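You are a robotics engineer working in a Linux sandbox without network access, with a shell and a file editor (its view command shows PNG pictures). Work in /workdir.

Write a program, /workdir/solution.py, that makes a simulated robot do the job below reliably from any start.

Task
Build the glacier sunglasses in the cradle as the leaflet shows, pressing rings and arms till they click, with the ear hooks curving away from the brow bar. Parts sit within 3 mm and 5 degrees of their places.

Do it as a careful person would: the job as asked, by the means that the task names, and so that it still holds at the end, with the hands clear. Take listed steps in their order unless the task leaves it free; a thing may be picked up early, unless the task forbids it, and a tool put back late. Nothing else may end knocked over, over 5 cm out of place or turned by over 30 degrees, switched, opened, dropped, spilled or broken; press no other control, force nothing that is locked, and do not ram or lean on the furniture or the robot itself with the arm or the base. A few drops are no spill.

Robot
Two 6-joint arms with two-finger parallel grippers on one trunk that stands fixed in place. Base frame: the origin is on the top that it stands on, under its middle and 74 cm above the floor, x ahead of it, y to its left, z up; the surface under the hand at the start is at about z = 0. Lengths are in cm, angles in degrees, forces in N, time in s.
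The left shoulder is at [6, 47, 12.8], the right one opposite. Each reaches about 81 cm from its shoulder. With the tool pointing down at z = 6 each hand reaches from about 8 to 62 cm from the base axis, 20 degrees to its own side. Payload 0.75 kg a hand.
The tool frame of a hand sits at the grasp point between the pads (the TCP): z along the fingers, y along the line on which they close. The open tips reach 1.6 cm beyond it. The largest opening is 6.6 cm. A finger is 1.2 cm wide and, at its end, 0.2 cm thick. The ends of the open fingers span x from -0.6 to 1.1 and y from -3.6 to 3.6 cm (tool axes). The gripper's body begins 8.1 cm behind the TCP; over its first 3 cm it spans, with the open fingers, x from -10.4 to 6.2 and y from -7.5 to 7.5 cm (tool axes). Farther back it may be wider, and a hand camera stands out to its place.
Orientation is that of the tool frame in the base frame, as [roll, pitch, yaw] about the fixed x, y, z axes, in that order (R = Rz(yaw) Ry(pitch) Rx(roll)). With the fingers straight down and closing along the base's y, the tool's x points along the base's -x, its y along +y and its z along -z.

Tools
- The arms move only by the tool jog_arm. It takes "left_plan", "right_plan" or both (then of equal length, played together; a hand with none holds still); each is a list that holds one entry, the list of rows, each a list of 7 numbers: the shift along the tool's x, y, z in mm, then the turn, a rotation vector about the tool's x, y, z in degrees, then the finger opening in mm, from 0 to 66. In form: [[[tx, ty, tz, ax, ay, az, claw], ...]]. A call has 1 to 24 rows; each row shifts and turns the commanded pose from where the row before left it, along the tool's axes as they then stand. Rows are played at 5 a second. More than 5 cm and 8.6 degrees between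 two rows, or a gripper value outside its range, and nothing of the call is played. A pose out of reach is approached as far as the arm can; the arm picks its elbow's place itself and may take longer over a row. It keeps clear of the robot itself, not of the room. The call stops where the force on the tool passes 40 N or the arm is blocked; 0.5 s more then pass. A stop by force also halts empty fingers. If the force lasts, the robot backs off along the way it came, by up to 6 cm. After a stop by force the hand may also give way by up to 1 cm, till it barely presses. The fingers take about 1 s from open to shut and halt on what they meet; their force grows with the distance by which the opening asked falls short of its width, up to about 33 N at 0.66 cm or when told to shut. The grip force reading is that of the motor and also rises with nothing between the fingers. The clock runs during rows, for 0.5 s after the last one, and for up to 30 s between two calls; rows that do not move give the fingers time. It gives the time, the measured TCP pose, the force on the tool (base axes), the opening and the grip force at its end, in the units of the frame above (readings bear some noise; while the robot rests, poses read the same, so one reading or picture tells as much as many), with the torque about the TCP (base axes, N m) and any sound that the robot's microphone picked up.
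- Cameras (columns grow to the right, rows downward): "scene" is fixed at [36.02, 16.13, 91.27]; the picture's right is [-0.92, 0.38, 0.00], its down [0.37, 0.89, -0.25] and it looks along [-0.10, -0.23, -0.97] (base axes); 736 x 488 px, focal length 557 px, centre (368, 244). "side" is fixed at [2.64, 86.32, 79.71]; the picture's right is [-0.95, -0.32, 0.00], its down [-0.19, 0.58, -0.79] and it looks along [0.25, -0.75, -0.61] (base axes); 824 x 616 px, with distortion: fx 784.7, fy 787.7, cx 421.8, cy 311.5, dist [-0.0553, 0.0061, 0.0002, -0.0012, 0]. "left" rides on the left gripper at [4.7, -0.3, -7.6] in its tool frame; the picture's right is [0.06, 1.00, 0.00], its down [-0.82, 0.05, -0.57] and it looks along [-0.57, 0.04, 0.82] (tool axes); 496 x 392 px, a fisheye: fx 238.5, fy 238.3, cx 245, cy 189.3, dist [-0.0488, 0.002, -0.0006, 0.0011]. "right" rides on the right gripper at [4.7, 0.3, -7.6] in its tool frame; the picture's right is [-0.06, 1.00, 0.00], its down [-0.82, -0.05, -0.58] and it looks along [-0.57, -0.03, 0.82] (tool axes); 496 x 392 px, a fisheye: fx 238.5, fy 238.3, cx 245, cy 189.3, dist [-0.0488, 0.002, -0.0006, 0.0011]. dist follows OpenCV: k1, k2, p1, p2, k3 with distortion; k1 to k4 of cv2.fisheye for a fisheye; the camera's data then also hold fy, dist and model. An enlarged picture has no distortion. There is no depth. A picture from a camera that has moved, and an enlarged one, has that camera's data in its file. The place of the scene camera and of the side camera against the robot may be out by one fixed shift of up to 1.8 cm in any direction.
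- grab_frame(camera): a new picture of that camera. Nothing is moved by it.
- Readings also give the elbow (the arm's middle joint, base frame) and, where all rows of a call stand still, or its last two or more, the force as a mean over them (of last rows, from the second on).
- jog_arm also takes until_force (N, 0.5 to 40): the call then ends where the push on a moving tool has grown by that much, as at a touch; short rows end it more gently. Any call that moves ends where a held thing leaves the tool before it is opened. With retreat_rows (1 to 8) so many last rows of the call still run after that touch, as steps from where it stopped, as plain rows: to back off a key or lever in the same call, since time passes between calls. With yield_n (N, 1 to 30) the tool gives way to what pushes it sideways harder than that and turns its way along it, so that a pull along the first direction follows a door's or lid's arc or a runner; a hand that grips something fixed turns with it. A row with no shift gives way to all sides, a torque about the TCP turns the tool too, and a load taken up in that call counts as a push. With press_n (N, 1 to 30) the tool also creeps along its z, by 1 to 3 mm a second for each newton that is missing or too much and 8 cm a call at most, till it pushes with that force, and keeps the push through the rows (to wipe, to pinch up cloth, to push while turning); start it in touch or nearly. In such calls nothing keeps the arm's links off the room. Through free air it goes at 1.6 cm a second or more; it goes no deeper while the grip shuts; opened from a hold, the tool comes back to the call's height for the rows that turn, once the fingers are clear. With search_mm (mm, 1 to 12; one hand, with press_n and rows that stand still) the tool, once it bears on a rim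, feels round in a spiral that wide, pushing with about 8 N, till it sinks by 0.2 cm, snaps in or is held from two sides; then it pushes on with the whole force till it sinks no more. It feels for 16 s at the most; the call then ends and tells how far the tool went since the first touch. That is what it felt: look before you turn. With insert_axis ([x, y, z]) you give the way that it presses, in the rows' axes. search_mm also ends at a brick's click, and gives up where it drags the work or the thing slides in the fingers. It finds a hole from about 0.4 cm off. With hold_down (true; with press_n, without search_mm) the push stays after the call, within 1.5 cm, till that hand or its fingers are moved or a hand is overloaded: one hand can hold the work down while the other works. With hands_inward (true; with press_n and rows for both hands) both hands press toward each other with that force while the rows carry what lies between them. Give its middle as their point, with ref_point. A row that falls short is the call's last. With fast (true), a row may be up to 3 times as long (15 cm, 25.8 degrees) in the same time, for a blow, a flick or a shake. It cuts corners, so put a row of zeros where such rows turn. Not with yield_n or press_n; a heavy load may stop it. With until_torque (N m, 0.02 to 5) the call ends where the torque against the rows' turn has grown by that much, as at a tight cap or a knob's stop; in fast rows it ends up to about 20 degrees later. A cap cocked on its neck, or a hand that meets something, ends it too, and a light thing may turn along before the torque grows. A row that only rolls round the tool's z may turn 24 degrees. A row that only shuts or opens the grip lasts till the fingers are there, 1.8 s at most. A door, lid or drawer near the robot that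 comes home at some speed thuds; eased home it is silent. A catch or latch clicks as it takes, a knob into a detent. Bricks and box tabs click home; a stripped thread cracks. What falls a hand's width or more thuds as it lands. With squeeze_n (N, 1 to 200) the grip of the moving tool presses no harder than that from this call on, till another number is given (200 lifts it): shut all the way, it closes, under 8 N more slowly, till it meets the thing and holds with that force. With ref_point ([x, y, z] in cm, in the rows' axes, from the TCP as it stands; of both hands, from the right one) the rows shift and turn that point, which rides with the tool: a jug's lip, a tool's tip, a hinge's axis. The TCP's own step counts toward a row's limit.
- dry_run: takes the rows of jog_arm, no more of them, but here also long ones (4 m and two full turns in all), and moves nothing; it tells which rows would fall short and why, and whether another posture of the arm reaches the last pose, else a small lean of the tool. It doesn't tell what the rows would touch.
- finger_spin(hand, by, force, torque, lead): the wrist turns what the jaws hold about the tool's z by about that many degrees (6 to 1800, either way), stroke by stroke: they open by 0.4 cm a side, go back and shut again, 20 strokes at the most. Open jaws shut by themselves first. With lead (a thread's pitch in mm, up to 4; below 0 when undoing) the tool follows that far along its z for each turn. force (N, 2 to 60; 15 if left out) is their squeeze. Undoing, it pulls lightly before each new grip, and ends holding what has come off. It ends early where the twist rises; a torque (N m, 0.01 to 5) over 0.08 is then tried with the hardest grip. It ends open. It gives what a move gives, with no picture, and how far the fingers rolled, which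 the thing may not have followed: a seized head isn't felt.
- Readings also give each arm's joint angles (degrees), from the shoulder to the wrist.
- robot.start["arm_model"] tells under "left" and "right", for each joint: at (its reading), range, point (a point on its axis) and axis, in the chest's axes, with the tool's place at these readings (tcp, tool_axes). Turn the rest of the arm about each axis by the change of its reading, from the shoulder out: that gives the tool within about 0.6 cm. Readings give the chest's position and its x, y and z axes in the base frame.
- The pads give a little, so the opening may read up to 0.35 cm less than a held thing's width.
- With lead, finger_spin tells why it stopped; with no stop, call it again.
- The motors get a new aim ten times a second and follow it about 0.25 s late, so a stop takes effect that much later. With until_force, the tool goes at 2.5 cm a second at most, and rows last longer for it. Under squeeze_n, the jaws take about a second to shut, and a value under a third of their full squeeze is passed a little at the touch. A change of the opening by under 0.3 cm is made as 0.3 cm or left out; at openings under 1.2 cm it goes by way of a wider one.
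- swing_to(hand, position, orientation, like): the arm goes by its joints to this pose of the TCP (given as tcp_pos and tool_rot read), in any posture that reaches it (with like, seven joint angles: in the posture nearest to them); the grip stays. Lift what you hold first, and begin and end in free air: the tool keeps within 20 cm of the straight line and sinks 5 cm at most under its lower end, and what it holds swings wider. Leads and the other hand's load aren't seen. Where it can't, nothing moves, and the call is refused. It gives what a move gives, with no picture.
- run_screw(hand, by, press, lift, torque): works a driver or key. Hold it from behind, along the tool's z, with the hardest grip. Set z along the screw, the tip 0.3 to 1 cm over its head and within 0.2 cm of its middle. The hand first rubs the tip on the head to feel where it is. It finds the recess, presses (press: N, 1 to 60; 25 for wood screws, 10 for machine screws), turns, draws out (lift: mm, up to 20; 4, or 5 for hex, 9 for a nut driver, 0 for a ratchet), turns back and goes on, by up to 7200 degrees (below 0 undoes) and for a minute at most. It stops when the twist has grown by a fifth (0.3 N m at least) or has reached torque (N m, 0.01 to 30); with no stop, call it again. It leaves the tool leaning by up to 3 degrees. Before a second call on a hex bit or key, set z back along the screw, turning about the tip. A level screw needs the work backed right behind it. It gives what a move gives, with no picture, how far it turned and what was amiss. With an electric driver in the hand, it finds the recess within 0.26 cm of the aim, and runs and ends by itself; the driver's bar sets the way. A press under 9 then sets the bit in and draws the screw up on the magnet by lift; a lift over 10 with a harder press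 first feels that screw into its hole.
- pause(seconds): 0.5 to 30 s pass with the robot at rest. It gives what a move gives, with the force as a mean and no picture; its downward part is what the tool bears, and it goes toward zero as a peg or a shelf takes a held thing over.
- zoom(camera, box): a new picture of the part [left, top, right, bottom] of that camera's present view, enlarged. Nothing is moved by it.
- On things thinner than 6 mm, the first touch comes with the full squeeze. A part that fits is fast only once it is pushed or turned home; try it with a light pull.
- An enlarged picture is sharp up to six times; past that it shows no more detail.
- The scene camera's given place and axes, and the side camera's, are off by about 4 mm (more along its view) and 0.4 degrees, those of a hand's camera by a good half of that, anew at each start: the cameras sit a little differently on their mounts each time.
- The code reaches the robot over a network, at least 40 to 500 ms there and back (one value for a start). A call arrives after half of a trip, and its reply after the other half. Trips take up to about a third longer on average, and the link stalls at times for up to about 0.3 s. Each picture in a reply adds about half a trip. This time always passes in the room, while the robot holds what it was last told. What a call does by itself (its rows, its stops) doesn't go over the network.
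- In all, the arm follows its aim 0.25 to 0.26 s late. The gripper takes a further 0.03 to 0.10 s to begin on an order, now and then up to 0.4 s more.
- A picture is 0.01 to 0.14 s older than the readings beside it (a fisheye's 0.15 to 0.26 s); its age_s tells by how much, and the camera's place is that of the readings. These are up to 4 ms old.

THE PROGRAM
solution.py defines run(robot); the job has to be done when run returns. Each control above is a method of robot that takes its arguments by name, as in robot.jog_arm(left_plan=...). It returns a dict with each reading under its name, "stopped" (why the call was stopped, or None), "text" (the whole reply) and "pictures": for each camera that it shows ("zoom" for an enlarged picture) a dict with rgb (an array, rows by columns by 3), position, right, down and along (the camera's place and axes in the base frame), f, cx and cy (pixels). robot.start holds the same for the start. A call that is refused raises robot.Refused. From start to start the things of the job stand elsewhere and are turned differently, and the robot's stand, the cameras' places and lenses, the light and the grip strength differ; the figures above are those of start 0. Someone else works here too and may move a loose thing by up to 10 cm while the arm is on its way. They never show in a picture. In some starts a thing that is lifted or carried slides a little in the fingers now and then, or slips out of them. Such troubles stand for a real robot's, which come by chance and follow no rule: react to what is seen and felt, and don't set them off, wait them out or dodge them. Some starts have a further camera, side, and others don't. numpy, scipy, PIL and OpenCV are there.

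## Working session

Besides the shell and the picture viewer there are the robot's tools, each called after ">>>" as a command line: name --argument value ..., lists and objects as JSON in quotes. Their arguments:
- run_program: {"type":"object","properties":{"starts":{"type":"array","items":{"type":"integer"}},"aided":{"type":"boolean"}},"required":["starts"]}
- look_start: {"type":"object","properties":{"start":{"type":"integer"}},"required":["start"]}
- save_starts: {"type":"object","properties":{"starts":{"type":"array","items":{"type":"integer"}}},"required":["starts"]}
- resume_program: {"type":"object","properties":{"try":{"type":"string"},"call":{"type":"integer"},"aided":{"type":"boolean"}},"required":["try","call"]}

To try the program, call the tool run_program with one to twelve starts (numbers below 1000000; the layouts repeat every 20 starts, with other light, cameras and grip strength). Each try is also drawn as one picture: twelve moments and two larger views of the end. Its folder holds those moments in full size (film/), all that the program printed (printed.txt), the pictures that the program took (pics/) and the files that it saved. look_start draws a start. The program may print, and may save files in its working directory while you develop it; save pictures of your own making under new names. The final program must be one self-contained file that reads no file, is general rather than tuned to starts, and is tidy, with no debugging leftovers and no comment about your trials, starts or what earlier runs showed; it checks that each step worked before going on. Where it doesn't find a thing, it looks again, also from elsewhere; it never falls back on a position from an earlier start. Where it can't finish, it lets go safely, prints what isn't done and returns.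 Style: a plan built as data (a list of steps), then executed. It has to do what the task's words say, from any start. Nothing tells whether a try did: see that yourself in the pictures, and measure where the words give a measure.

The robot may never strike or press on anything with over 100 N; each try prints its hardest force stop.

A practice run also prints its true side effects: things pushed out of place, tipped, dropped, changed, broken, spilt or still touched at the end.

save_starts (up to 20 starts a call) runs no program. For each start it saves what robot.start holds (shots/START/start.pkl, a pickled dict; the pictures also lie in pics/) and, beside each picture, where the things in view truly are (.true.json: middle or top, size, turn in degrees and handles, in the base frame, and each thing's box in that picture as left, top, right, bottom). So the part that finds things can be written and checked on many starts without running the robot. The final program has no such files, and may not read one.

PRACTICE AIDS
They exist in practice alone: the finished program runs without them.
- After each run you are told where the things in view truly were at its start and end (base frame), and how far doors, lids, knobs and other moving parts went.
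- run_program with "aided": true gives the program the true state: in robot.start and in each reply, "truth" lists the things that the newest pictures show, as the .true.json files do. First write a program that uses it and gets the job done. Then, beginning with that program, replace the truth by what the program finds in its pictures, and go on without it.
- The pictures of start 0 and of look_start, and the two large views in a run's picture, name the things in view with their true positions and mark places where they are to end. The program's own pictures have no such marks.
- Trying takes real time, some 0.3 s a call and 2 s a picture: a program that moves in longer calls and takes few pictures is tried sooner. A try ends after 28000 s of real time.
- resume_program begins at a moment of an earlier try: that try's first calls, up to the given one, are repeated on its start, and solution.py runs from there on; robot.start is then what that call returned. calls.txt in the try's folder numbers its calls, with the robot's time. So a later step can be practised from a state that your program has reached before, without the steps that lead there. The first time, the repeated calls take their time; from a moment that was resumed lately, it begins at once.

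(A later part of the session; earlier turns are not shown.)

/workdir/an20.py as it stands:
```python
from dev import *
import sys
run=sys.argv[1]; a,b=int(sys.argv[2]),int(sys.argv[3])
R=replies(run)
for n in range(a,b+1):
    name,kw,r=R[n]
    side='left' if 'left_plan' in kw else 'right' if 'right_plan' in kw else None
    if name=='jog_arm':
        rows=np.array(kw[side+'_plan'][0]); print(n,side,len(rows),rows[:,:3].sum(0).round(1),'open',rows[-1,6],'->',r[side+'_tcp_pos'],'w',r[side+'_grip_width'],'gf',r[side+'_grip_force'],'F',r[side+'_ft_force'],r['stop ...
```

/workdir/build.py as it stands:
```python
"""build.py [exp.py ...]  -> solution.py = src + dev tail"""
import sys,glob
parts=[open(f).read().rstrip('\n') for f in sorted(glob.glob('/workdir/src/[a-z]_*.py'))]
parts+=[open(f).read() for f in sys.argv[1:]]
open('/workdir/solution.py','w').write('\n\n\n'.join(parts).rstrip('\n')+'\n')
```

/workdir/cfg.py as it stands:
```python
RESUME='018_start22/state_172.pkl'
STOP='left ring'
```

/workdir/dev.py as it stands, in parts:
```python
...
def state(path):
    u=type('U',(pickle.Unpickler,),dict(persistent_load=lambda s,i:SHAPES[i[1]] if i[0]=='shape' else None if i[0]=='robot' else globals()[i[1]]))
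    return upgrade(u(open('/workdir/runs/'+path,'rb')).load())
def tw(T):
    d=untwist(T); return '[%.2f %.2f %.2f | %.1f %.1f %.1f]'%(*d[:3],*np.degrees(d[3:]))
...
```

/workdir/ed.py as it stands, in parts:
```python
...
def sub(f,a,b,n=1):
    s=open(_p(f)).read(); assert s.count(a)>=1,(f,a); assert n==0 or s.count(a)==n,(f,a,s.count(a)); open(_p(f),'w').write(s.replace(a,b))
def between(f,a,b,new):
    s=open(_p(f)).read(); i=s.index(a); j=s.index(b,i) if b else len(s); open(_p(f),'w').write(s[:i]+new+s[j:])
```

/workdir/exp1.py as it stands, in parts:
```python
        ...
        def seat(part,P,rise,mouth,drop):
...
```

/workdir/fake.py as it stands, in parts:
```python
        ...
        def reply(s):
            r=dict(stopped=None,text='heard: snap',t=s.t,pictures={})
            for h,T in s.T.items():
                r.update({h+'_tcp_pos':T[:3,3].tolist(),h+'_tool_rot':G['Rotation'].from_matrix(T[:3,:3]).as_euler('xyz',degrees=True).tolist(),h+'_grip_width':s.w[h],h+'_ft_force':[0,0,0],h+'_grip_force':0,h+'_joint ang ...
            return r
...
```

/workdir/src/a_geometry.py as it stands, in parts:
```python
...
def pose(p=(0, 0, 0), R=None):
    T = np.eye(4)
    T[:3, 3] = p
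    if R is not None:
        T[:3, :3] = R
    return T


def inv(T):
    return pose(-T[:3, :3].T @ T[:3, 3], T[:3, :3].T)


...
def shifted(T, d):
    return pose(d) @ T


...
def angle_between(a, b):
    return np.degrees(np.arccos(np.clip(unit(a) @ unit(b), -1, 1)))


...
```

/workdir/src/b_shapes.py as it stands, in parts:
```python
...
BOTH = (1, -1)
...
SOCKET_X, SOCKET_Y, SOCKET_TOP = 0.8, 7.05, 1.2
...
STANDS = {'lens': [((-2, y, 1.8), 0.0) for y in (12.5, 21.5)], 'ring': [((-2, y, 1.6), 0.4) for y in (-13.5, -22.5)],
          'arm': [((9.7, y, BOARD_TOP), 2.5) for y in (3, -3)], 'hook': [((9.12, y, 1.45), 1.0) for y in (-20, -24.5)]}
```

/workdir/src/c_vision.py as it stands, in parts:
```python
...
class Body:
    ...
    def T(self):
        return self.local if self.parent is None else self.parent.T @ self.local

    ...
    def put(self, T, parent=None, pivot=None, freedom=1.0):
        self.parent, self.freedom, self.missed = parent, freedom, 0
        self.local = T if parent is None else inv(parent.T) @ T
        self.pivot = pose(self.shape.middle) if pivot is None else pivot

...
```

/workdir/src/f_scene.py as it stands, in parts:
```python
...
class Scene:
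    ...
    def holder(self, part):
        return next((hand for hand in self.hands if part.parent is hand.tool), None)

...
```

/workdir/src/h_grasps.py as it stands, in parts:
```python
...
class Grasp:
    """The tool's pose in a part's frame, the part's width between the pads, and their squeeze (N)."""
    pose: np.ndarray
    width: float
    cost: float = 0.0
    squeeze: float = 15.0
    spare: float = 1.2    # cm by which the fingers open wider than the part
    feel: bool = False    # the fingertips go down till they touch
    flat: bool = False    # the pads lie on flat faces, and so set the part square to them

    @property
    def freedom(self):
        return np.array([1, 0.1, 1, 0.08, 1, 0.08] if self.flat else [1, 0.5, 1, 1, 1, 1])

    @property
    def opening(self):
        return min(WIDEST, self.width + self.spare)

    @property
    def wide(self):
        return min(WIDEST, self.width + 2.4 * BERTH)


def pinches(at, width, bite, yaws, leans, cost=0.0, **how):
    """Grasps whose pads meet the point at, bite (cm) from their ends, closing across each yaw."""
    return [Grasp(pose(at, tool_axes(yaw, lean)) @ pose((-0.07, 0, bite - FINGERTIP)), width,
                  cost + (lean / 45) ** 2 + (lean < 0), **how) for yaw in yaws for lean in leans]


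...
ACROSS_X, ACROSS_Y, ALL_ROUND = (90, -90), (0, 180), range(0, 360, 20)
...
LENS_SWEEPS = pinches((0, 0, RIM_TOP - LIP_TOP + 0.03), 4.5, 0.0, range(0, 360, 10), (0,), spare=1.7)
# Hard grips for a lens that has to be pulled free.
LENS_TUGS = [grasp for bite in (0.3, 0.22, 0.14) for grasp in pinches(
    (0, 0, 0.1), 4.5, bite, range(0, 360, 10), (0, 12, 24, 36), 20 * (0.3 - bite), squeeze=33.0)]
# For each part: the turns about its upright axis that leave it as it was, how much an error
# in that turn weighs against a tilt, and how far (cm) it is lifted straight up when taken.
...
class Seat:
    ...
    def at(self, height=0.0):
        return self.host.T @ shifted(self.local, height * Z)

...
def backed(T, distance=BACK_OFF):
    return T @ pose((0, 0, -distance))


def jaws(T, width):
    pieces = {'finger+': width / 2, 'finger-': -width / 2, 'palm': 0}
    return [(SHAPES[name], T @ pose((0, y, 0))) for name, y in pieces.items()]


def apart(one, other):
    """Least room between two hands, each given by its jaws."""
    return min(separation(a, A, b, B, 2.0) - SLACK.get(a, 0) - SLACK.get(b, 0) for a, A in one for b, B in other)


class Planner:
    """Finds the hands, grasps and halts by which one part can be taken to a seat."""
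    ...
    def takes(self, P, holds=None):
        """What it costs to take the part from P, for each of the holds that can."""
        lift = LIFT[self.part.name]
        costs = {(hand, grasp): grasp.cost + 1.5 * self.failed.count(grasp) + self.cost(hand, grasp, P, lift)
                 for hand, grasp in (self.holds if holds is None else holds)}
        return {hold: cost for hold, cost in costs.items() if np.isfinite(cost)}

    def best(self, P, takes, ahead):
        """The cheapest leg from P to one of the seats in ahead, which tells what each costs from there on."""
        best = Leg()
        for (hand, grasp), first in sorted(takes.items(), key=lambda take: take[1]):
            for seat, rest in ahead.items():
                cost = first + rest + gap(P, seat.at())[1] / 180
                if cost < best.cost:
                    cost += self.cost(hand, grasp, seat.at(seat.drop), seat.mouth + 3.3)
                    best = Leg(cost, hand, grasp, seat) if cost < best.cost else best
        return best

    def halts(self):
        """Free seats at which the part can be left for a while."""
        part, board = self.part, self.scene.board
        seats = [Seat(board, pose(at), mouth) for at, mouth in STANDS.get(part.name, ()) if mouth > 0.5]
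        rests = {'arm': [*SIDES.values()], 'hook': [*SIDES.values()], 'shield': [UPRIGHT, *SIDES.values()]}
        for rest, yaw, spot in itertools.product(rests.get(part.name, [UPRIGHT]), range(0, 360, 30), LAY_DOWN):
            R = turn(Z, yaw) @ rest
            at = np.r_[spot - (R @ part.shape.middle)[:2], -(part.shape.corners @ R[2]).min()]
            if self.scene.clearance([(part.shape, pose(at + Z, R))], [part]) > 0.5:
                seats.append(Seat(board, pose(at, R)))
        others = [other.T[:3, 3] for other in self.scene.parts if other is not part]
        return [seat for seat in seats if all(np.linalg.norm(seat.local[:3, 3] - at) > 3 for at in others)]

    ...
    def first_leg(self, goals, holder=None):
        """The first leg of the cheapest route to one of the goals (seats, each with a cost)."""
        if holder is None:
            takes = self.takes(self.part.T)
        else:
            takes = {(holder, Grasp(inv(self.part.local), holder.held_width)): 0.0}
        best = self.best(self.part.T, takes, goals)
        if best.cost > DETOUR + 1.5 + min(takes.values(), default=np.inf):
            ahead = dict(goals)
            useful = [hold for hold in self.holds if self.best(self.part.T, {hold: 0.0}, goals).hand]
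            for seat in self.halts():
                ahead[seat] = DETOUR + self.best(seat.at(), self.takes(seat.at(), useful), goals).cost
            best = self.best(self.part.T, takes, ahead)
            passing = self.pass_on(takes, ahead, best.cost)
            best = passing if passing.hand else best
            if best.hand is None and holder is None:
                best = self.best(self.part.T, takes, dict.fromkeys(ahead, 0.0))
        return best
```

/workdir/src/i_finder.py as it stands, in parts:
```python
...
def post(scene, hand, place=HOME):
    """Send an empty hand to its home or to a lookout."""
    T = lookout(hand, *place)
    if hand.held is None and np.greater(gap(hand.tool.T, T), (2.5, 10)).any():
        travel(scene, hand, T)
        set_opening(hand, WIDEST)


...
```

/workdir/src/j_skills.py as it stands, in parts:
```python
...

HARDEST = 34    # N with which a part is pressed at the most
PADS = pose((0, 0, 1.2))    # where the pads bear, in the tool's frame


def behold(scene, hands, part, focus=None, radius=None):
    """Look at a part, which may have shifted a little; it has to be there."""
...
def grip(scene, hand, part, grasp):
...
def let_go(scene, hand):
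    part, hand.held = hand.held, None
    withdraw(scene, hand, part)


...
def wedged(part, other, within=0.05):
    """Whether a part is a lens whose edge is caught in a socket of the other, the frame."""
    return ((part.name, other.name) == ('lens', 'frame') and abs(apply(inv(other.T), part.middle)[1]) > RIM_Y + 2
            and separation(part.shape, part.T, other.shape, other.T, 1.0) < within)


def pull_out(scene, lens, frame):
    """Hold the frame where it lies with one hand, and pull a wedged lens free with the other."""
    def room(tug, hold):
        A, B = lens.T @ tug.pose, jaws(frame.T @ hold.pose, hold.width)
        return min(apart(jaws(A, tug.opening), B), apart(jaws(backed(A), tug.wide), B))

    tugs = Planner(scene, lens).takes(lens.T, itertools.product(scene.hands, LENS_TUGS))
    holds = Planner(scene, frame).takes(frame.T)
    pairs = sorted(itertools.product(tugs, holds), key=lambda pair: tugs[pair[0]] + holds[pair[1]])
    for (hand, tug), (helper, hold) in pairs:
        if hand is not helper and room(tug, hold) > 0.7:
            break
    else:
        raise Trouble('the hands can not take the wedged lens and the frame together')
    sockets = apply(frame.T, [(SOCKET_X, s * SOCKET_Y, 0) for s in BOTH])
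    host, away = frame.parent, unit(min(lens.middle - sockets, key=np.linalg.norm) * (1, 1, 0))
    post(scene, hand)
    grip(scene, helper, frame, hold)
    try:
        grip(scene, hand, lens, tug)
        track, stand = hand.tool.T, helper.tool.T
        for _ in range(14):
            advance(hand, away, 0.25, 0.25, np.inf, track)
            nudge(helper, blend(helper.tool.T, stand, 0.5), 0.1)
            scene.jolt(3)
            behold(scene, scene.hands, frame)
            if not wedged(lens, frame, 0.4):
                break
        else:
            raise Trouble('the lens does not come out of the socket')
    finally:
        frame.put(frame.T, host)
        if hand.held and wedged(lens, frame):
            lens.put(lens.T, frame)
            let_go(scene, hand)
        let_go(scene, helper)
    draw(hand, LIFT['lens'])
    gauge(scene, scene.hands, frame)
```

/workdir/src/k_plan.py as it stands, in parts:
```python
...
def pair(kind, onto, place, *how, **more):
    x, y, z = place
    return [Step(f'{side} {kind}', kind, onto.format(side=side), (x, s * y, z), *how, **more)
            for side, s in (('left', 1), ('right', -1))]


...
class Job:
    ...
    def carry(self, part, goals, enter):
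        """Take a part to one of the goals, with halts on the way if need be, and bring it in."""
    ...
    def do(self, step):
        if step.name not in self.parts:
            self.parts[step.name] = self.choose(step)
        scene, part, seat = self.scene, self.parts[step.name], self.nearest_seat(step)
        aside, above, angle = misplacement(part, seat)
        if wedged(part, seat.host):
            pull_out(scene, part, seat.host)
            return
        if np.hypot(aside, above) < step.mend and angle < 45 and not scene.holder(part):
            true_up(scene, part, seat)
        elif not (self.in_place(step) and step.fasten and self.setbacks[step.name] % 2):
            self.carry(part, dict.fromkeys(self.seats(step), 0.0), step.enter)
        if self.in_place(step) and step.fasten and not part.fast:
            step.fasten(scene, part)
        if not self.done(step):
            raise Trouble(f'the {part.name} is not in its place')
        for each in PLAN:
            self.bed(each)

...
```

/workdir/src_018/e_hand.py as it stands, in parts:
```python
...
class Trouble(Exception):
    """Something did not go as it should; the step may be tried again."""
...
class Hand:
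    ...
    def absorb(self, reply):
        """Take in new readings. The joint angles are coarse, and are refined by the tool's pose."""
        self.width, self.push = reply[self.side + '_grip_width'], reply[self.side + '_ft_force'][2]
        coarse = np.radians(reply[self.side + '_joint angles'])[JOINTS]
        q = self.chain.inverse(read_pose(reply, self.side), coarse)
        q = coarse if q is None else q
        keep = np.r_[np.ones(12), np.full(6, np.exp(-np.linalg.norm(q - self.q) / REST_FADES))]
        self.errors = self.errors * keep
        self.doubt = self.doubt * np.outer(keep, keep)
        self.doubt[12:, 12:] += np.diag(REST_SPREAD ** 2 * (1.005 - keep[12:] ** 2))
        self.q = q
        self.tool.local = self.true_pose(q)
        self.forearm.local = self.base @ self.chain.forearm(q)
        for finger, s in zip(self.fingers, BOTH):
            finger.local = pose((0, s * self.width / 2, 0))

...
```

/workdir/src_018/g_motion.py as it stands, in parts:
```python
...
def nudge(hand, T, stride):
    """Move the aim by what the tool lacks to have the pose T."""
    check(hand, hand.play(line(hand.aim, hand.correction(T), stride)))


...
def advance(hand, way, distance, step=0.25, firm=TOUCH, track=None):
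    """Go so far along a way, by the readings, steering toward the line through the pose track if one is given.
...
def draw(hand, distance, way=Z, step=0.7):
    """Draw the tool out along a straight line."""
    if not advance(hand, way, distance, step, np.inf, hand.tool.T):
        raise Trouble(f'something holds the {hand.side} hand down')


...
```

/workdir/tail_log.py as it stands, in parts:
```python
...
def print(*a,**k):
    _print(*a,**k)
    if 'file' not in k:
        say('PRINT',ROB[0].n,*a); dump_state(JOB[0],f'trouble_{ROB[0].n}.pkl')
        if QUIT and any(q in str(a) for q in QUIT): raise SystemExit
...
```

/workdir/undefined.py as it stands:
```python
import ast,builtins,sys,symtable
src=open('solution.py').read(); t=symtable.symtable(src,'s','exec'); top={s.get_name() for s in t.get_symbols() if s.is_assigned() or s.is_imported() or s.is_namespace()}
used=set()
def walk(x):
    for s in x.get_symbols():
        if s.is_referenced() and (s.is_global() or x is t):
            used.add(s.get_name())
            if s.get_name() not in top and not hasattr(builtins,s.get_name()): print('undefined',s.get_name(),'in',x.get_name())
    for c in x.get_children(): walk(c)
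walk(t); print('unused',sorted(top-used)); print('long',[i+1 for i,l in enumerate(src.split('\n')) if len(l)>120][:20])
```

View /workdir/pics/m1.png

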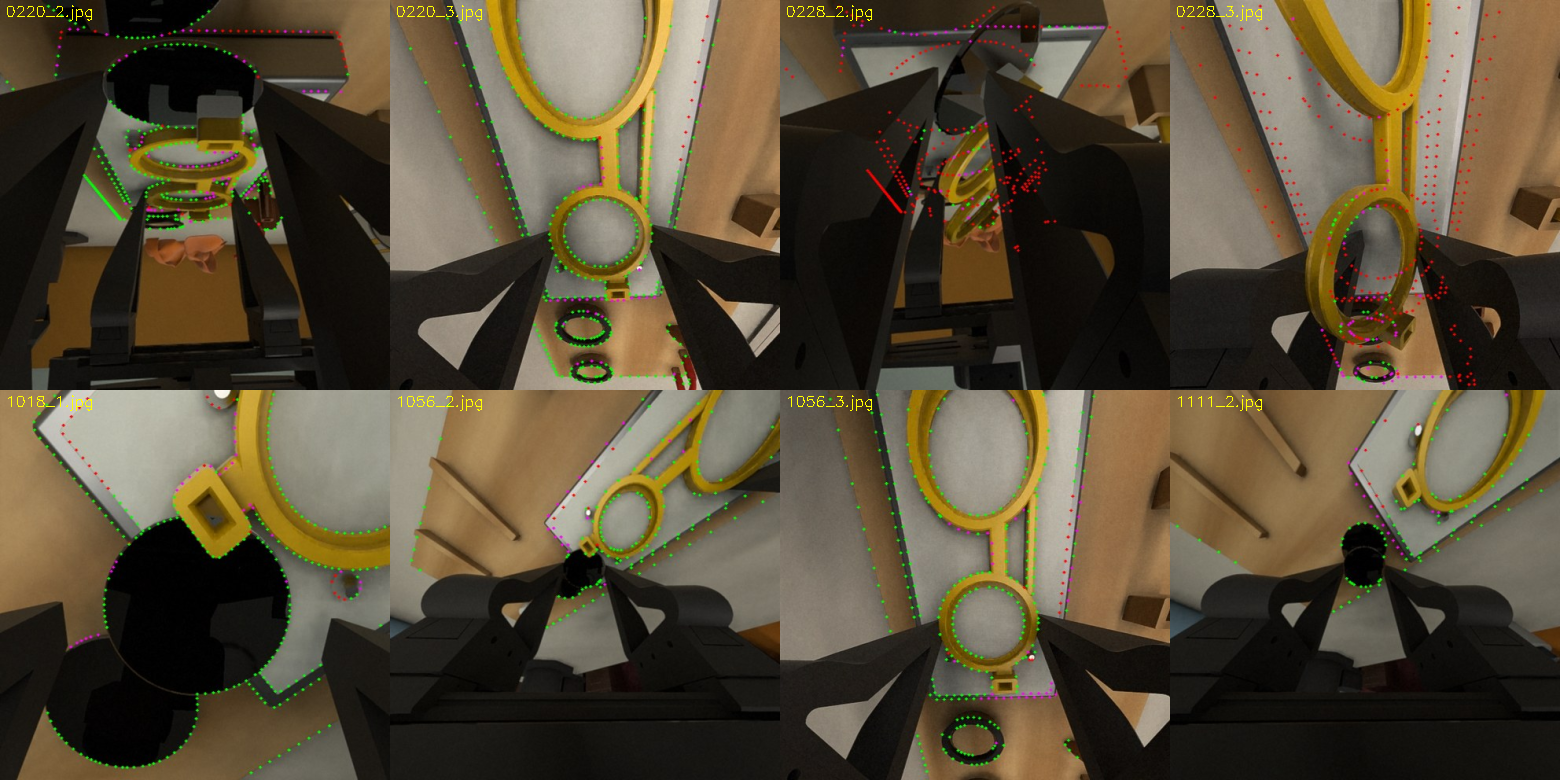

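```bash
cd /workdir && cat ed.py && cat > e1.py <<'E'
from ed import *
sub('e',"""        self.width, self.push = reply[self.side + '_grip_width'], reply[self.side + '_ft_force'][2]
""","""        self.width, self.force = reply[self.side + '_grip_width'], np.array(reply[self.side + '_ft_force'])
        self.push = self.force[2]
""")
sub('h',"""    flat: bool = False    # the pads lie on flat faces, and so set the part square to them
""","""    flat: bool = False    # the pads lie on flat faces, and so set the part square to them
    short: float = 0.0    # cm above a seat at which the part may be let go if the fingers get no farther
""")
sub('h',"seat.at(seat.drop), seat.mouth + 3.3)","seat.at(seat.drop + grasp.short), seat.mouth + 3.3)")
sub('h',"Grasp(inv(self.part.local), holder.held_width)","Grasp(inv(self.part.local), holder.held_width, short=0.35)")
between('h',"# Hard grips for a lens","# For each part: the turns","""# Hard grips for pulling apart the frame and a lens that is wedged in it.
LENS_TUGS = pinches((0, 0, 0.1), 4.5, 0.6, range(0, 360, 10), (0, 12, 24, 36), squeeze=33.0)
SOCKET_HOLDS = {s: pinches((SOCKET_X, s * SOCKET_Y, 0.95), 1.0, 0.3, ACROSS_Y, (0, 12, -12), squeeze=33.0) for s in BOTH}
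""")
sub('h',"for at, mouth in STANDS.get(part.name, ()) if mouth > 0.5]","for at, mouth in STANDS.get(part.name, ()) if part.name != 'ring']")
s=open('src/j_skills.py').read()
s=s[:s.index('def pull_out')]+'''def pull_out(scene, lens, frame):
    """Lift the frame by its far socket with one hand, and pull a wedged lens free with the other."""
    def roomy(tug, hold):
        A, B = lens.T @ tug.pose, jaws(frame.T @ hold.pose, hold.width)
        return (min(apart(jaws(A, tug.opening), B), apart(jaws(backed(A), tug.wide), B)) > 0.7
                and apart(jaws(A, tug.opening), [(frame.shape, frame.T)]) > 0.3)

    caught = inv(frame.T) @ lens.T
    side = np.sign(caught[1, 3])
    tugs = Planner(scene, lens).takes(shifted(lens.T, ALOFT * Z), itertools.product(scene.hands, LENS_TUGS))
    holds = Planner(scene, frame).takes(frame.T, itertools.product(scene.hands, SOCKET_HOLDS[-side]))
    pairs = sorted(itertools.product(tugs, holds), key=lambda pair: tugs[pair[0]] + holds[pair[1]])
    for (hand, tug), (helper, hold) in pairs:
        if hand is not helper and roomy(tug, hold):
            break
    else:
        raise Trouble('the hands can not take the wedged lens and the frame together')
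    post(scene, hand)
    grip(scene, helper, frame, hold)
    draw(helper, ALOFT)
    behold(scene, [helper], frame)
    grip(scene, hand, lens, tug)
    track, stand, away = hand.tool.T, helper.tool.T, side * frame.T[:3, 1]
    try:
        for _ in range(30):
            if -hand.force @ away < STRONGEST_PULL:
                advance(hand, away, 0.2, 0.2, np.inf, track)
                nudge(helper, stand, 0.1)
            behold(scene, scene.hands, frame)
            if not wedged(lens, frame, 0.4):
                return
        raise Trouble('the lens does not come out of the socket')
    except Trouble:
        lens.put(frame.T @ caught, frame)
        let_go(scene, hand)
        raise
'''
s=s.replace('''HARDEST = 34    # N with which a part is pressed at the most
PADS = pose((0, 0, 1.2))    # where the pads bear, in the tool's frame
''','''HARDEST = 34                # N with which a part is pressed at the most
STRONGEST_PULL = 26         # N with which two parts are pulled apart at the most
ALOFT = 3.0                 # cm by which they are lifted for that
PADS = pose((0, 0, 1.2))    # where the pads bear, in the tool's frame
''')
open('src/j_skills.py','w').write(s)
sub('k',"""            pull_out(scene, part, seat.host)
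            return
""","""            pull_out(scene, part, seat.host)
            self.carry(part, dict.fromkeys(Planner(scene, part).halts(), 0.0), lay)
            return
""")
E
python e1.py; cat an37.py; ls runs/018_start21/state* | head -30; grep "####\|DONE\|PRINT" runs/018_start21/dev.txt | head -12
```

```text
import glob
def _p(f): return glob.glob('src/'+f[0]+'_*.py')[0]
def sub(f,a,b,n=1):
    s=open(_p(f)).read(); assert s.count(a)>=1,(f,a); assert n==0 or s.count(a)==n,(f,a,s.count(a)); open(_p(f),'w').write(s.replace(a,b))
def between(f,a,b,new):
    s=open(_p(f)).read(); i=s.index(a); j=s.index(b,i) if b else len(s); open(_p(f),'w').write(s[:i]+new+s[j:])
from an25 import *
for r,n in (('018_start22',172),('018_start22',637),('018_start21',169),('018_start21',448)):
    try: j=state(f'{r}/state_{n}.pkl')
    except Exception as e: print(e); continue
    sc=j.scene; frame=j.parts['frame']; lens=[p for p in sc.stock if wedged(p,frame)][0]; print(tw(lens.T),tw(frame.T))
    def room(tug, hold):
        A, B = lens.T @ tug.pose, jaws(frame.T @ hold.pose, hold.width)
        return min(apart(jaws(A, tug.opening), B), apart(jaws(backed(A), tug.wide), B))
    tugs = Planner(sc, lens).takes(lens.T, itertools.product(sc.hands, LENS_TUGS)); holds = Planner(sc, frame).takes(frame.T)
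    def d(T): return '%.0f/%.0f'%(np.degrees(np.arctan2(-T[1,0],-T[0,0])),angle_between(T[:3,2],-Z))

    best=sorted([(-round(room(t,o),2),round(tugs[h,t]+holds[p,o],1),h.side[0],d(lens.T@t.pose),d(frame.T@o.pose)) for (h,t),(p,o) in itertools.product(tugs,holds) if h is not p])
    print(best[:5])
runs/018_start21/state_1001.pkl
runs/018_start21/state_101.pkl
runs/018_start21/state_1111.pkl
runs/018_start21/state_1236.pkl
runs/018_start21/state_1324.pkl
runs/018_start21/state_169.pkl
runs/018_start21/state_255.pkl
runs/018_start21/state_356.pkl
runs/018_start21/state_448.pkl
runs/018_start21/state_586.pkl
runs/018_start21/state_681.pkl
runs/018_start21/state_793.pkl
runs/018_start21/state_878.pkl
#### frame @101 t=172
DONE frame [-0.02 -0.01 2.68 | 0.0 -1.1 1.7] TRUE 0.0 0.0 3.2 yaw 2 tilt 0 ERR 0.0 0.0 0.1
#### left lens @169 t=284
PRINT 200 left lens: the lens is not where it was
#### frame @255 t=440
DONE frame [-0.01 0.07 2.65 | 0.1 -0.2 0.3] TRUE 0.0 0.0 3.2 yaw 0 tilt 0 ERR -0.1 0.0 0.1
#### left lens @356 t=623
DONE left lens [0.03 3.54 0.33 | -2.1 -0.2 0.0] TRUE 0.0 3.6 2.9 yaw 0 tilt 0 ERR -0.0 -0.1 0.2
#### right lens @448 t=794
DONE right lens [-0.01 -3.58 0.17 | -0.6 -0.2 -59.7] TRUE 0.0 -3.6 2.9 yaw -55 tilt 0 ERR -0.3 0.1 0.0
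#### left ring @586 t=1005
DONE left ring [-0.02 3.66 0.45 | 0.1 0.3 0.3] TRUE -0.0 3.7 3.3 yaw -15 tilt 0 ERR -0.4 0.1 0.0
```

```bash
cd /workdir && cat > e2.py <<'E'
from ed import *
sub('h',"""SOCKET_HOLDS = {s: pinches((SOCKET_X, s * SOCKET_Y, 0.95), 1.0, 0.3, ACROSS_Y, (0, 12, -12), squeeze=33.0) for s in BOTH}
""","""SOCKET_HOLDS = {s: pinches((SOCKET_X, s * SOCKET_Y, 1), 1.0, 0.3, ACROSS_Y, (0, 10, -10), squeeze=33.0) for s in BOTH}
""")
E
python e2.py; cat > an37.py <<'E'
from an25 import *
for r,n in (('018_start22',172),('018_start22',637),('018_start21',169),('018_start21',448),('019_start22',884)):
    j=state(f'{r}/state_{n}.pkl')
    sc=j.scene; frame=j.parts['frame']; lens=[p for p in sc.stock if wedged(p,frame)][0]; print(tw(lens.T),tw(frame.T))
    def roomy(tug, hold):
        A, B = lens.T @ tug.pose, jaws(frame.T @ hold.pose, hold.width)
        return (min(apart(jaws(A, tug.opening), B), apart(jaws(backed(A), tug.wide), B)) > 0.7
                and apart(jaws(A, tug.opening), [(frame.shape, frame.T)]) > 0.3)
    caught = inv(frame.T) @ lens.T
    side = np.sign(caught[1, 3])
    tugs = Planner(sc, lens).takes(shifted(lens.T, ALOFT * Z), itertools.product(sc.hands, LENS_TUGS))
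    holds = Planner(sc, frame).takes(frame.T, itertools.product(sc.hands, SOCKET_HOLDS[-side]))
    def d(T): return '%.0f/%.0f'%(np.degrees(np.arctan2(-T[1,0],-T[0,0])),angle_between(T[:3,2],-Z))
    print([(h.side[0],d(frame.T@o.pose),round(c,1)) for (h,o),c in holds.items()])
    best=sorted([(round(tugs[h,t]+holds[p,o],1),h.side[0],d(lens.T@t.pose),d(frame.T@o.pose)) for (h,t),(p,o) in itertools.product(tugs,holds) if h is not p and roomy(t,o)])
    print(best[:6])
j=state('019_start22/trouble_362.pkl')
E
python an37.py
```

```text
[-0.38 8.90 2.77 | -0.2 -1.1 -60.4] [0.07 -0.00 2.67 | 0.2 -0.0 0.3]
[('r', '0/0', np.float64(0.1)), ('r', '0/10', np.float64(0.3)), ('r', '0/10', np.float64(1.2)), ('r', '-180/0', np.float64(0.1)), ('r', '-180/10', np.float64(0.2)), ('r', '-180/10', np.float64(1.3))]
[(np.float64(0.1), 'l', '100/1', '-180/0'), (np.float64(0.1), 'l', '100/1', '0/0'), (np.float64(0.1), 'l', '70/1', '-180/0'), (np.float64(0.1), 'l', '80/1', '-180/0'), (np.float64(0.1), 'l', '80/1', '0/0'), (np.float64(0.1), 'l', '90/1', '-180/0')]
[-0.68 8.73 2.81 | -1.0 0.0 -94.5] [-0.01 -0.02 2.67 | -0.1 -0.2 -1.3]
[('r', '-1/0', np.float64(0.1)), ('r', '-1/10', np.float64(0.2)), ('r', '-1/10', np.float64(1.2)), ('r', '179/0', np.float64(0.1)), ('r', '179/10', np.float64(0.2)), ('r', '179/10', np.float64(1.2))]
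[(np.float64(0.1), 'l', '135/1', '-1/0'), (np.float64(0.1), 'l', '85/1', '-1/0'), (np.float64(0.1), 'l', '85/1', '179/0'), (np.float64(0.1), 'l', '95/1', '-1/0'), (np.float64(0.2), 'l', '135/1', '179/10'), (np.float64(0.2), 'l', '85/1', '-1/10')]
[-1.08 9.35 2.83 | -0.5 -2.4 -54.5] [0.01 0.05 2.68 | -0.1 -0.1 1.6]
[('l', '2/0', np.float64(0.4)), ('l', '2/10', np.float64(0.2)), ('l', '-178/0', np.float64(0.4)), ('l', '-178/10', np.float64(1.2)), ('r', '2/0', np.float64(0.0)), ('r', '2/10', np.float64(0.2)), ('r', '2/10', np.float64(1.2)), ('r', '-178/0', np.float64(0.0)), ('r', '-178/10', np.float64(0.2)), ('r', '-178/10', np.float64(1.2))]
[(np.float64(0.0), 'l', '106/2', '-178/0'), (np.float64(0.0), 'l', '106/2', '2/0'), (np.float64(0.0), 'l', '146/2', '2/0'), (np.float64(0.0), 'l', '76/2', '-178/0'), (np.float64(0.0), 'l', '76/2', '2/0'), (np.float64(0.0), 'l', '86/2', '-178/0')]
[-0.86 9.36 2.80 | -0.9 -1.5 -61.1] [-0.02 -0.01 2.65 | 0.2 -0.2 0.2]
[('l', '0/0', np.float64(0.4)), ('l', '0/10', np.float64(0.3)), ('l', '-180/0', np.float64(0.3)), ('l', '-180/10', np.float64(1.3)), ('r', '0/0', np.float64(0.1)), ('r', '0/10', np.float64(0.3)), ('r', '0/10', np.float64(1.3)), ('r', '-180/0', np.float64(0.1)), ('r', '-180/10', np.float64(0.3)), ('r', '-180/10', np.float64(1.3))]
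[(np.float64(0.1), 'l', '109/2', '-180/0'), (np.float64(0.1), 'l', '109/2', '0/0'), (np.float64(0.1), 'l', '79/2', '-180/0'), (np.float64(0.1), 'l', '79/2', '0/0'), (np.float64(0.1), 'l', '89/2', '-180/0'), (np.float64(0.1), 'l', '89/2', '0/0')]
[-0.86 8.53 2.80 | 0.1 0.4 96.6] [0.02 -0.17 2.64 | 0.0 -0.0 -0.2]
[('r', '-0/0', np.float64(0.1)), ('r', '-0/10', np.float64(0.3)), ('r', '-0/10', np.float64(1.2)), ('r', '180/0', np.float64(0.1)), ('r', '180/10', np.float64(0.3)), ('r', '180/10', np.float64(1.3))]
[(np.float64(0.1), 'l', '137/0', '-0/0'), (np.float64(0.1), 'l', '87/0', '-0/0'), (np.float64(0.1), 'l', '87/0', '180/0'), (np.float64(0.1), 'l', '97/0', '-0/0'), (np.float64(0.3), 'l', '137/0', '180/10'), (np.float64(0.3), 'l', '87/0', '180/10')]
```

```bash
cd /workdir && cat > e2.py <<'E'
from ed import *
sub('j',"""    def roomy(tug, hold):
        A, B = lens.T @ tug.pose, jaws(frame.T @ hold.pose, hold.width)
        return (min(apart(jaws(A, tug.opening), B), apart(jaws(backed(A), tug.wide), B)) > 0.7
                and apart(jaws(A, tug.opening), [(frame.shape, frame.T)]) > 0.3)
""","""    def suit(tug, hold):
        A, B = lens.T @ tug.pose, jaws(frame.T @ hold.pose, hold.width)
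        return (abs(A[:3, 1] @ frame.T[:3, 1]) < 0.3 and apart(jaws(A, tug.opening), [(frame.shape, frame.T)]) > 0.3
                and min(apart(jaws(A, tug.opening), B), apart(jaws(backed(A), tug.wide), B)) > 0.7)
""")
sub('j',"roomy(tug, hold)","suit(tug, hold)")
E
python e2.py; printf "RESUME='018_start22/state_172.pkl'\nSTOP='right lens'\nTMAX=1300\n" > cfg.py && python build.py tail_dev.py tail_log.py cfg.py; python undefined.py
```

```text
unused ['HOOK_NIPS', 'io']
long [2247, 2250, 2265, 2275, 2276, 2281, 2295, 2299, 2312, 2336, 2338, 2355, 2360, 2381]
```

>>> resume_program --try "018_start22" --call 172 --aided true

```text
start 22: the program ran to its end; ended at 1298 s after 548 calls; force stops 0; side effects: none; picture: runs/020_start22/film.png
truly, at the start (base frame, cm): glacier frame middle [38.9, 17.2, 2.1], turned -29.0 degrees; dark lens middle [31.0, 21.2, 2.0], turned -90.0 degrees; side shield middle [39.9, -10.0, 2.1], turned 12.0 degrees; ear hook middle [41.1, -20.3, 3.7], turned -90.0 degrees; dark lens middle [31.0, 12.2, 1.9], turned -90.0 degrees; side shield middle [41.5, -15.3, 2.1], turned -90.0 degrees; ear hook middle [41.1, -24.8, 3.7], turned -90.0 degrees; lens ring middle [31.0, -13.8, 1.9], turned -90.0 degrees; temple arm middle [42.7, 2.8, 6.4], turned -90.0 degrees; lens ring middle [31.0, -22.8, 1.9], turned -90.0 degrees; temple arm middle [42.7, -3.2, 6.4], turned -90.0 degrees; frame cradle middle [33.0, -0.3, 1.9], turned -90.0 degrees; small parts board middle [35.5, -0.3, 1.7], turned -90.0 degrees; glacier sunglasses leaflet middle [59.0, -2.2, 13.3], turned -90.0 degrees
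truly, at the end (base frame, cm): glacier frame middle [32.8, -0.4, 3.2], turned -90.0 degrees; dark lens middle [32.9, 3.2, 2.9], turned -91.0 degrees; side shield middle [39.8, -9.9, 2.1], turned 12.0 degrees; ear hook middle [41.1, -20.2, 3.7], turned -90.0 degrees; dark lens middle [30.9, 12.2, 1.9], turned -90.0 degrees; side shield middle [41.5, -15.2, 2.1], turned -90.0 degrees; ear hook middle [41.1, -24.7, 3.7], turned -90.0 degrees; lens ring middle [31.0, -13.8, 1.9], turned -90.0 degrees; temple arm middle [42.6, 2.9, 6.4], turned -90.0 degrees; lens ring middle [31.0, -22.8, 1.9], turned -90.0 degrees; temple arm middle [42.6, -3.1, 6.4], turned -90.0 degrees; frame cradle middle [32.8, -0.4, 1.9], turned -90.0 degrees; small parts board middle [35.4, -0.3, 1.7], turned -90.0 degrees; glacier sunglasses leaflet middle [59.0, -2.2, 13.3], turned -90.0 degrees
left lens: the frame slipped out of the right hand
left lens: the frame slipped out of the right hand
left lens: the frame slipped out of the right hand
left lens: the frame slipped out of the right hand
left lens: the frame slipped out of the right hand
left lens: the frame slipped out of the right hand
```

```bash
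cd /workdir && grep -v "look@" runs/020_start22/dev.txt | cut -c1-150 | grep -v "=behold.*lens" | head -75; python an20.py 020_start22 14 80 | cut -c1-150
```

```text
#### left lens @172 t=313
pull_out@172 
grip@174 frame [0.07 -0.00 2.67 | 0.2 -0.0 0.3]
 =behold@179 frame [0.05 0.00 2.65 | 0.3 -0.4 0.5] TRUE 0.1 0.1 3.2 yaw 1 tilt 0 ERR -0.0 -0.1 0.1
 =behold@187 frame [0.04 0.02 2.68 | 0.3 -0.2 0.5] TRUE 0.1 0.1 3.2 yaw 1 tilt 0 ERR -0.0 -0.1 0.1
 =advance@189 -1.0 0.05 True F5 w2.24 c0
 =grip@191 [0.05 -0.01 0.08 | 0.2 -0.2 0.2] F3 w0.88 c0
 =advance@198 1.0 3.00 True F-7 w0.88 c0
 =behold@201 frame [-0.04 -0.01 -0.10 | -0.8 0.5 0.1] TRUE 0.1 0.0 6.5 yaw 0 tilt 1 ERR -0.0 0.0 0.1
grip@201 lens [-0.35 8.93 6.19 | 0.3 -0.2 -60.5]
 =advance@214 -1.0 0.07 True F4 w5.71 c0
 =grip@216 [-0.08 0.05 0.08 | -0.1 0.3 0.1] F3 w4.41 c0
 =advance@220 0.0 0.20 True F-0 w4.41 c0
 =behold@226 frame [0.07 0.01 0.00 | 1.3 0.2 0.3] TRUE 0.2 0.2 6.9 yaw 0 tilt 1 ERR -0.1 0.0 0.1
 =advance@229 0.0 0.20 True F-3 w4.41 c0
 =behold@235 frame [0.10 0.01 0.10 | 0.7 0.9 0.4] TRUE 0.2 0.4 7.0 yaw 0 tilt 1 ERR -0.1 -0.1 0.1
let_go@238 left F-2 w4.41 c0
PRINT 240 left lens: the frame slipped out of the right hand
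PRINT 242 left lens: the frame slipped out of the right hand
PRINT 244 left lens: the frame slipped out of the right hand
PRINT 246 left lens: the frame slipped out of the right hand
PRINT 248 left lens: the frame slipped out of the right hand
PRINT 250 left lens: the frame slipped out of the right hand
search@253 frame missed 0
examine@253 frame [-0.02  0.    3.26]
    refit frame [1.08 1.22 0.36 | -2.0 -3.3 0.6] 200 0.82 4.8s TRUE 1.1 1.3 3.5 yaw 0 tilt 3 ERR -0.1 -0.1 0.1
 =examine@270 True [1.06 1.22 3.01 | -1.9 -3.0 0.7] TRUE 1.1 1.3 3.5 yaw 0 tilt 3 ERR -0.1 -0.1 0.1
    refit cradle [0.03 0.00 -0.02 | -0.1 -0.3 -0.2] 240 0.91 1.2s 
#### frame @270 t=466
 =first_leg@270 frame 1.2 right w5.5/0 goal
grip@272 frame [1.06 1.22 3.01 | -1.9 -3.0 0.7]
 =behold@277 frame [1.07 1.21 2.97 | -2.2 -2.0 0.3] TRUE 1.1 1.3 3.5 yaw 0 tilt 3 ERR -0.0 -0.1 0.1
 =behold@282 frame [1.08 1.21 2.97 | -2.3 -2.3 0.3] TRUE 1.1 1.3 3.5 yaw 0 tilt 3 ERR -0.0 -0.1 0.1
 =advance@290 -1.0 0.07 True F4 w6.58 c0
 =grip@292 [-0.03 -0.02 -0.05 | 0.1 -0.1 0.4] F5 w5.39 c0
 =advance@298 1.0 1.50 True F-3 w5.39 c0
 =behold@301 frame [-0.01 -0.01 0.05 | -0.2 -0.7 -0.9] TRUE 1.1 1.4 5.4 yaw 1 tilt 3 ERR -0.0 -0.1 0.1
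 =behold@305 frame [-0.00 -0.01 0.06 | -0.3 -0.7 -0.9] TRUE -0.1 0.2 5.6 yaw 0 tilt 1 ERR 0.0 -0.0 0.1
 =behold@314 frame [-0.00 -0.01 0.04 | -0.3 -0.3 -0.8] TRUE 0.0 0.0 5.5 yaw 0 tilt 0 ERR -0.0 -0.0 0.1
    refit frame [0.00 0.00 -0.00 | 0.0 -0.0 -0.0] 636 0.90 8.6s TRUE 0.0 0.0 5.5 yaw 0 tilt 0 ERR -0.0 -0.0 0.1
    refit cradle [-0.00 -0.01 0.00 | 0.0 -0.0 -0.1] 493 0.94 2.2s 
 =behold@326 frame [-0.01 -0.02 0.04 | -0.3 0.3 -0.9] TRUE 0.0 -0.1 3.9 yaw 0 tilt 1 ERR -0.0 -0.0 0.2
 =behold@338 frame [-0.01 -0.02 0.05 | -0.2 0.8 -0.9] TRUE 0.0 0.0 4.4 yaw 0 tilt 0 ERR 0.0 0.0 0.1
 =behold@349 frame [-0.02 -0.02 0.05 | -0.2 1.2 -0.9] TRUE 0.0 0.0 4.1 yaw 0 tilt 0 ERR -0.0 -0.0 0.1
 =line_up@349 2 [-0.00 0.01 1.01 | -0.5 0.0 0.3]
 =advance@355 -1.0 1.01 True F9 w5.39 c0
 =ease [-0.02 -0.04 2.65 | -0.3 -0.1 0.1] F2 w5.39 c0
let_go@356 right F2 w5.39 c0
 =advance@362 1.0 1.00 True F-3 w5.92 c0
 =advance@365 1.0 1.50 True F-6 w6.61 c0
 =behold@370 frame [-0.07 -0.00 2.66 | 0.0 0.1 -0.4] TRUE 0.0 0.0 3.2 yaw 0 tilt 0 ERR -0.1 -0.0 0.1
    refit frame [-0.00 -0.00 -0.00 | -0.0 0.0 0.0] 454 0.88 4.6s TRUE 0.0 0.0 3.2 yaw 0 tilt 0 ERR -0.1 -0.0 0.1
 =gauge@370 frame [-0.07 -0.00 2.66 | 0.1 0.1 -0.4] TRUE 0.0 0.0 3.2 yaw 0 tilt 0 ERR -0.1 -0.0 0.1
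DONE frame [-0.07 -0.00 2.64 | 0.0 0.0 -0.4] TRUE 0.0 0.0 3.2 yaw 0 tilt 0 ERR -0.1 -0.0 0.0
search@370 lens missed 0
examine@370 lens [-0.43  8.94  2.77]
    refit lens [-0.01 -0.00 0.09 | -0.7 0.4 -0.1] 72 0.88 0.6s TRUE -0.4 9.0 2.8 yaw -53 tilt 2 ERR -0.0 -0.1 0.1
 =examine@387 True [-0.43 8.95 2.76 | 0.7 -0.8 -61.0] TRUE -0.4 9.0 2.8 yaw -53 tilt 2 ERR -0.0 -0.1 0.1
#### left lens @387 t=734
pull_out@387 
grip@389 frame [-0.03 -0.02 2.64 | 0.0 0.0 -0.4]
 =behold@394 frame [-0.07 0.01 2.64 | 0.0 0.0 -0.3] TRUE 0.0 0.0 3.2 yaw 0 tilt 0 ERR -0.1 -0.0 0.0
 =behold@401 frame [-0.07 0.02 2.64 | 0.0 0.0 -0.3] TRUE 0.0 0.0 3.2 yaw 0 tilt 0 ERR -0.1 0.0 0.0
 =advance@404 -1.0 0.08 True F4 w2.24 c0
 =grip@406 [0.07 -0.01 -0.07 | 0.1 0.1 -0.3] F6 w0.88 c0
 =advance@414 1.0 3.00 True F-6 w0.88 c0
 =behold@417 frame [-0.04 0.00 0.09 | -1.1 -0.2 0.3] TRUE 0.1 0.2 6.5 yaw 0 tilt 1 ERR -0.1 -0.1 0.1
grip@417 lens [-0.43 9.07 6.20 | 1.4 -0.5 -61.0]
 =advance@430 -1.0 -0.03 True F3 w5.71 c0
 =grip@432 [-0.09 0.03 0.13 | -0.1 0.0 0.4] F3 w4.41 c0
 =advance@437 0.0 0.20 True F-4 w4.41 c0
 =behold@443 frame [-0.04 0.02 0.09 | 1.1 -2.6 0.2] TRUE -0.1 0.6 7.2 yaw 0 tilt 3 ERR -0.1 -0.0 0.1
 =advance@447 0.0 0.20 True F-2 w4.41 c0
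 =behold@453 frame [-0.03 0.02 0.09 | 0.8 -2.6 0.3] TRUE -0.2 0.7 7.3 yaw 0 tilt 3 ERR -0.1 -0.0 0.1
 =advance@462 0.0 0.20 True F-1 w4.41 c0
16 right 16 [ 0.9  2.  12. ] open 22.0 -> [34.35, -6.98, 5.07] w 2.24 gf 0.0 F [0.4, 0.9, 2.9]  []
17 right 2 [0.1 0.1 1. ] open 22.0 -> [34.34, -7.02, 4.91] w 2.24 gf 0.0 F [2.8, 4.0, 4.8]  []
18 right 2 [0. 0. 0.] open 0.0 -> [34.34, -7.04, 4.84] w 0.88 gf 27.2 F [-3.6, -4.4, 2.8]  []
20 right 3 [-0.5 -0.5 -7. ] open 0.0 -> [34.24, -7.17, 4.87] w 0.88 gf 28.1 F [-1.4, -3.1, -4.6]  []
21 right 3 [-1.2  0.3 -7. ] open 0.0 -> [34.19, -7.25, 5.31] w 0.88 gf 28.6 F [-3.2, -4.9, -4.3]  []
22 right 3 [-1.6  0.8 -7. ] open 0.0 -> [34.3, -7.09, 5.54] w 0.88 gf 28.2 F [5.5, 9.7, -3.2]  []
23 right 3 [-0.9  0.  -7. ] open 0.0 -> [34.31, -7.09, 5.95] w 0.88 gf 27.9 F [1.1, 0.8, -7.4]  []
24 right 3 [-0.8  0.  -7. ] open 0.0 -> [34.33, -6.94, 6.7] w 0.88 gf 27.7 F [2.0, 3.0, -5.7]  []
25 right 3 [-0.7 -0.9 -7. ] open 0.0 -> [34.27, -7.05, 7.31] w 0.88 gf 27.6 F [0.0, 1.3, -7.3]  []
26 right 3 [-1.  -0.3 -5.4] open 0.0 -> [34.37, -7.09, 7.9] w 0.88 gf 27.8 F [-0.4, -0.8, -7.1]  []
30 left 2 [0. 0. 0.] open 66.0 -> [25.81, 29.31, 21.3] w 6.61 gf 0.0 F [0.8, -1.6, -0.5]  []
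31 left 21 [  36.7 -143.   106.8] open 66.0 -> [32.76, 9.95, 11.82] w 6.61 gf 0.1 F [-6.1, 9.4, -0.5]  []
35 left 2 [0. 0. 0.] open 57.0 -> [32.76, 9.9, 11.82] w 5.71 gf 0.0 F [-2.7, 5.6, 0.0]  []
36 left 16 [ 0.7 -1.  24.5] open 57.0 -> [32.95, 9.68, 9.83] w 5.71 gf 0.1 F [0.3, -0.8, 3.9]  []
37 left 18 [-2.6  0.7  4.7] open 57.0 -> [32.77, 9.85, 9.32] w 5.71 gf 0.1 F [1.0, -1.3, 4.3]  []
41 left 16 [-0.2 -1.6  9.9] open 57.0 -> [32.89, 9.94, 8.31] w 5.71 gf 0.2 F [0.6, -0.8, 4.8]  []
42 left 2 [0. 0. 1.] open 57.0 -> [32.88, 9.96, 8.24] w 5.71 gf 0.0 F [1.1, -1.6, 3.8]  []
43 left 2 [0. 0. 0.] open 0.0 -> [32.91, 9.98, 8.15] w 4.41 gf 27.9 F [1.2, -2.4, 3.2]  []
45 left 1 [-1.9 -0.5  0. ] open 0.0 -> [32.79, 10.03, 7.96] w 4.41 gf 27.9 F [2.8, -5.0, 3.0]  []
46 left 1 [-1.3 -1.1 -1. ] open 0.0 -> [32.81, 10.06, 7.92] w 4.41 gf 28.3 F [1.9, -6.0, 2.6]  []
47 left 1 [-1.  -0.9 -1.3] open 0.0 -> [32.79, 10.12, 7.83] w 4.41 gf 27.6 F [4.2, -7.6, 1.0]  []
48 left 1 [-0.6 -0.8 -1.8] open 0.0 -> [32.8, 10.15, 7.81] w 4.41 gf 27.9 F [2.7, -7.0, -0.3]  []
49 right 3 [-1.5 -1.6  0.6] open 0.0 -> [34.44, -6.88, 8.75] w 0.94 gf 28.4 F [-0.2, 2.5, -2.9]  []
55 left 2 [-1.7 -1.3 -1.9] open 0.0 -> [32.7, 10.24, 7.73] w 4.41 gf 28.3 F [7.7, -13.0, -2.1]  []
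56 left 2 [-0.9 -1.5 -2.4] open 0.0 -> [32.7, 10.29, 7.93] w 4.41 gf 27.9 F [7.0, -13.3, -1.9]  []
57 left 1 [-0.4 -1.4 -1.2] open 0.0 -> [32.7, 10.33, 7.96] w 4.41 gf 28.4 F [4.5, -10.5, -2.6]  []
58 right 4 [-1.6 -2.7  1.6] open 0.0 -> [34.48, -6.78, 8.8] w 0.91 gf 27.9 F [6.0, 11.6, 2.4]  []
64 left 1 [-1.6 -1.4 -0.7] open 0.0 -> [32.83, 10.48, 8.13] w 4.41 gf 27.9 F [5.9, -13.6, -1.7]  []
65 left 1 [-1.2 -0.6 -0.1] open 0.0 -> [32.76, 10.51, 8.23] w 4.41 gf 27.8 F [7.0, -14.0, -0.7]  []
66 left 1 [-0.8 -1.   0.5] open 0.0 -> [33.43, 11.29, 8.05] w 4.41 gf 27.8 F [-2.4, 2.6, -2.2] stopped in row 1 (right hand): the held thing left the 
67 left 2 [0. 0. 0.] open 49.1 -> [33.41, 11.3, 8.06] w 4.93 gf 0.1 F [-2.1, 2.2, -0.9]  []
68 left 3 [-0.3  0.4 -7. ] open 49.1 -> [33.32, 11.44, 8.2] w 4.93 gf 0.0 F [-1.3, 1.8, -4.2]  []
70 left 3 [-0.2  0.3 -7. ] open 49.1 -> [33.3, 11.48, 8.62] w 4.93 gf 0.2 F [0.7, -0.7, -6.4]  []
72 left 3 [-0.2  0.3 -7. ] open 49.1 -> [33.32, 11.46, 9.2] w 4.93 gf 0.1 F [1.2, -2.2, -6.3]  []
74 left 3 [-0.1  0.3 -7. ] open 49.1 -> [33.35, 11.4, 9.89] w 4.93 gf 0.0 F [2.1, -0.9, -6.0]  []
76 left 3 [-0.1  0.3 -7. ] open 49.1 -> [33.36, 11.37, 10.49] w 4.93 gf 0.1 F [1.7, -2.0, -5.6]  []
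78 left 3 [-0.1  0.3 -7. ] open 49.1 -> [33.31, 11.36, 11.22] w 4.93 gf 0.0 F [2.2, -1.1, -6.1]  []
80 left 2 [0. 0. 0.] open 66.0 -> [33.32, 11.33, 11.41] w 6.61 gf 0.1 F [5.0, -6.1, -3.4]  []
```

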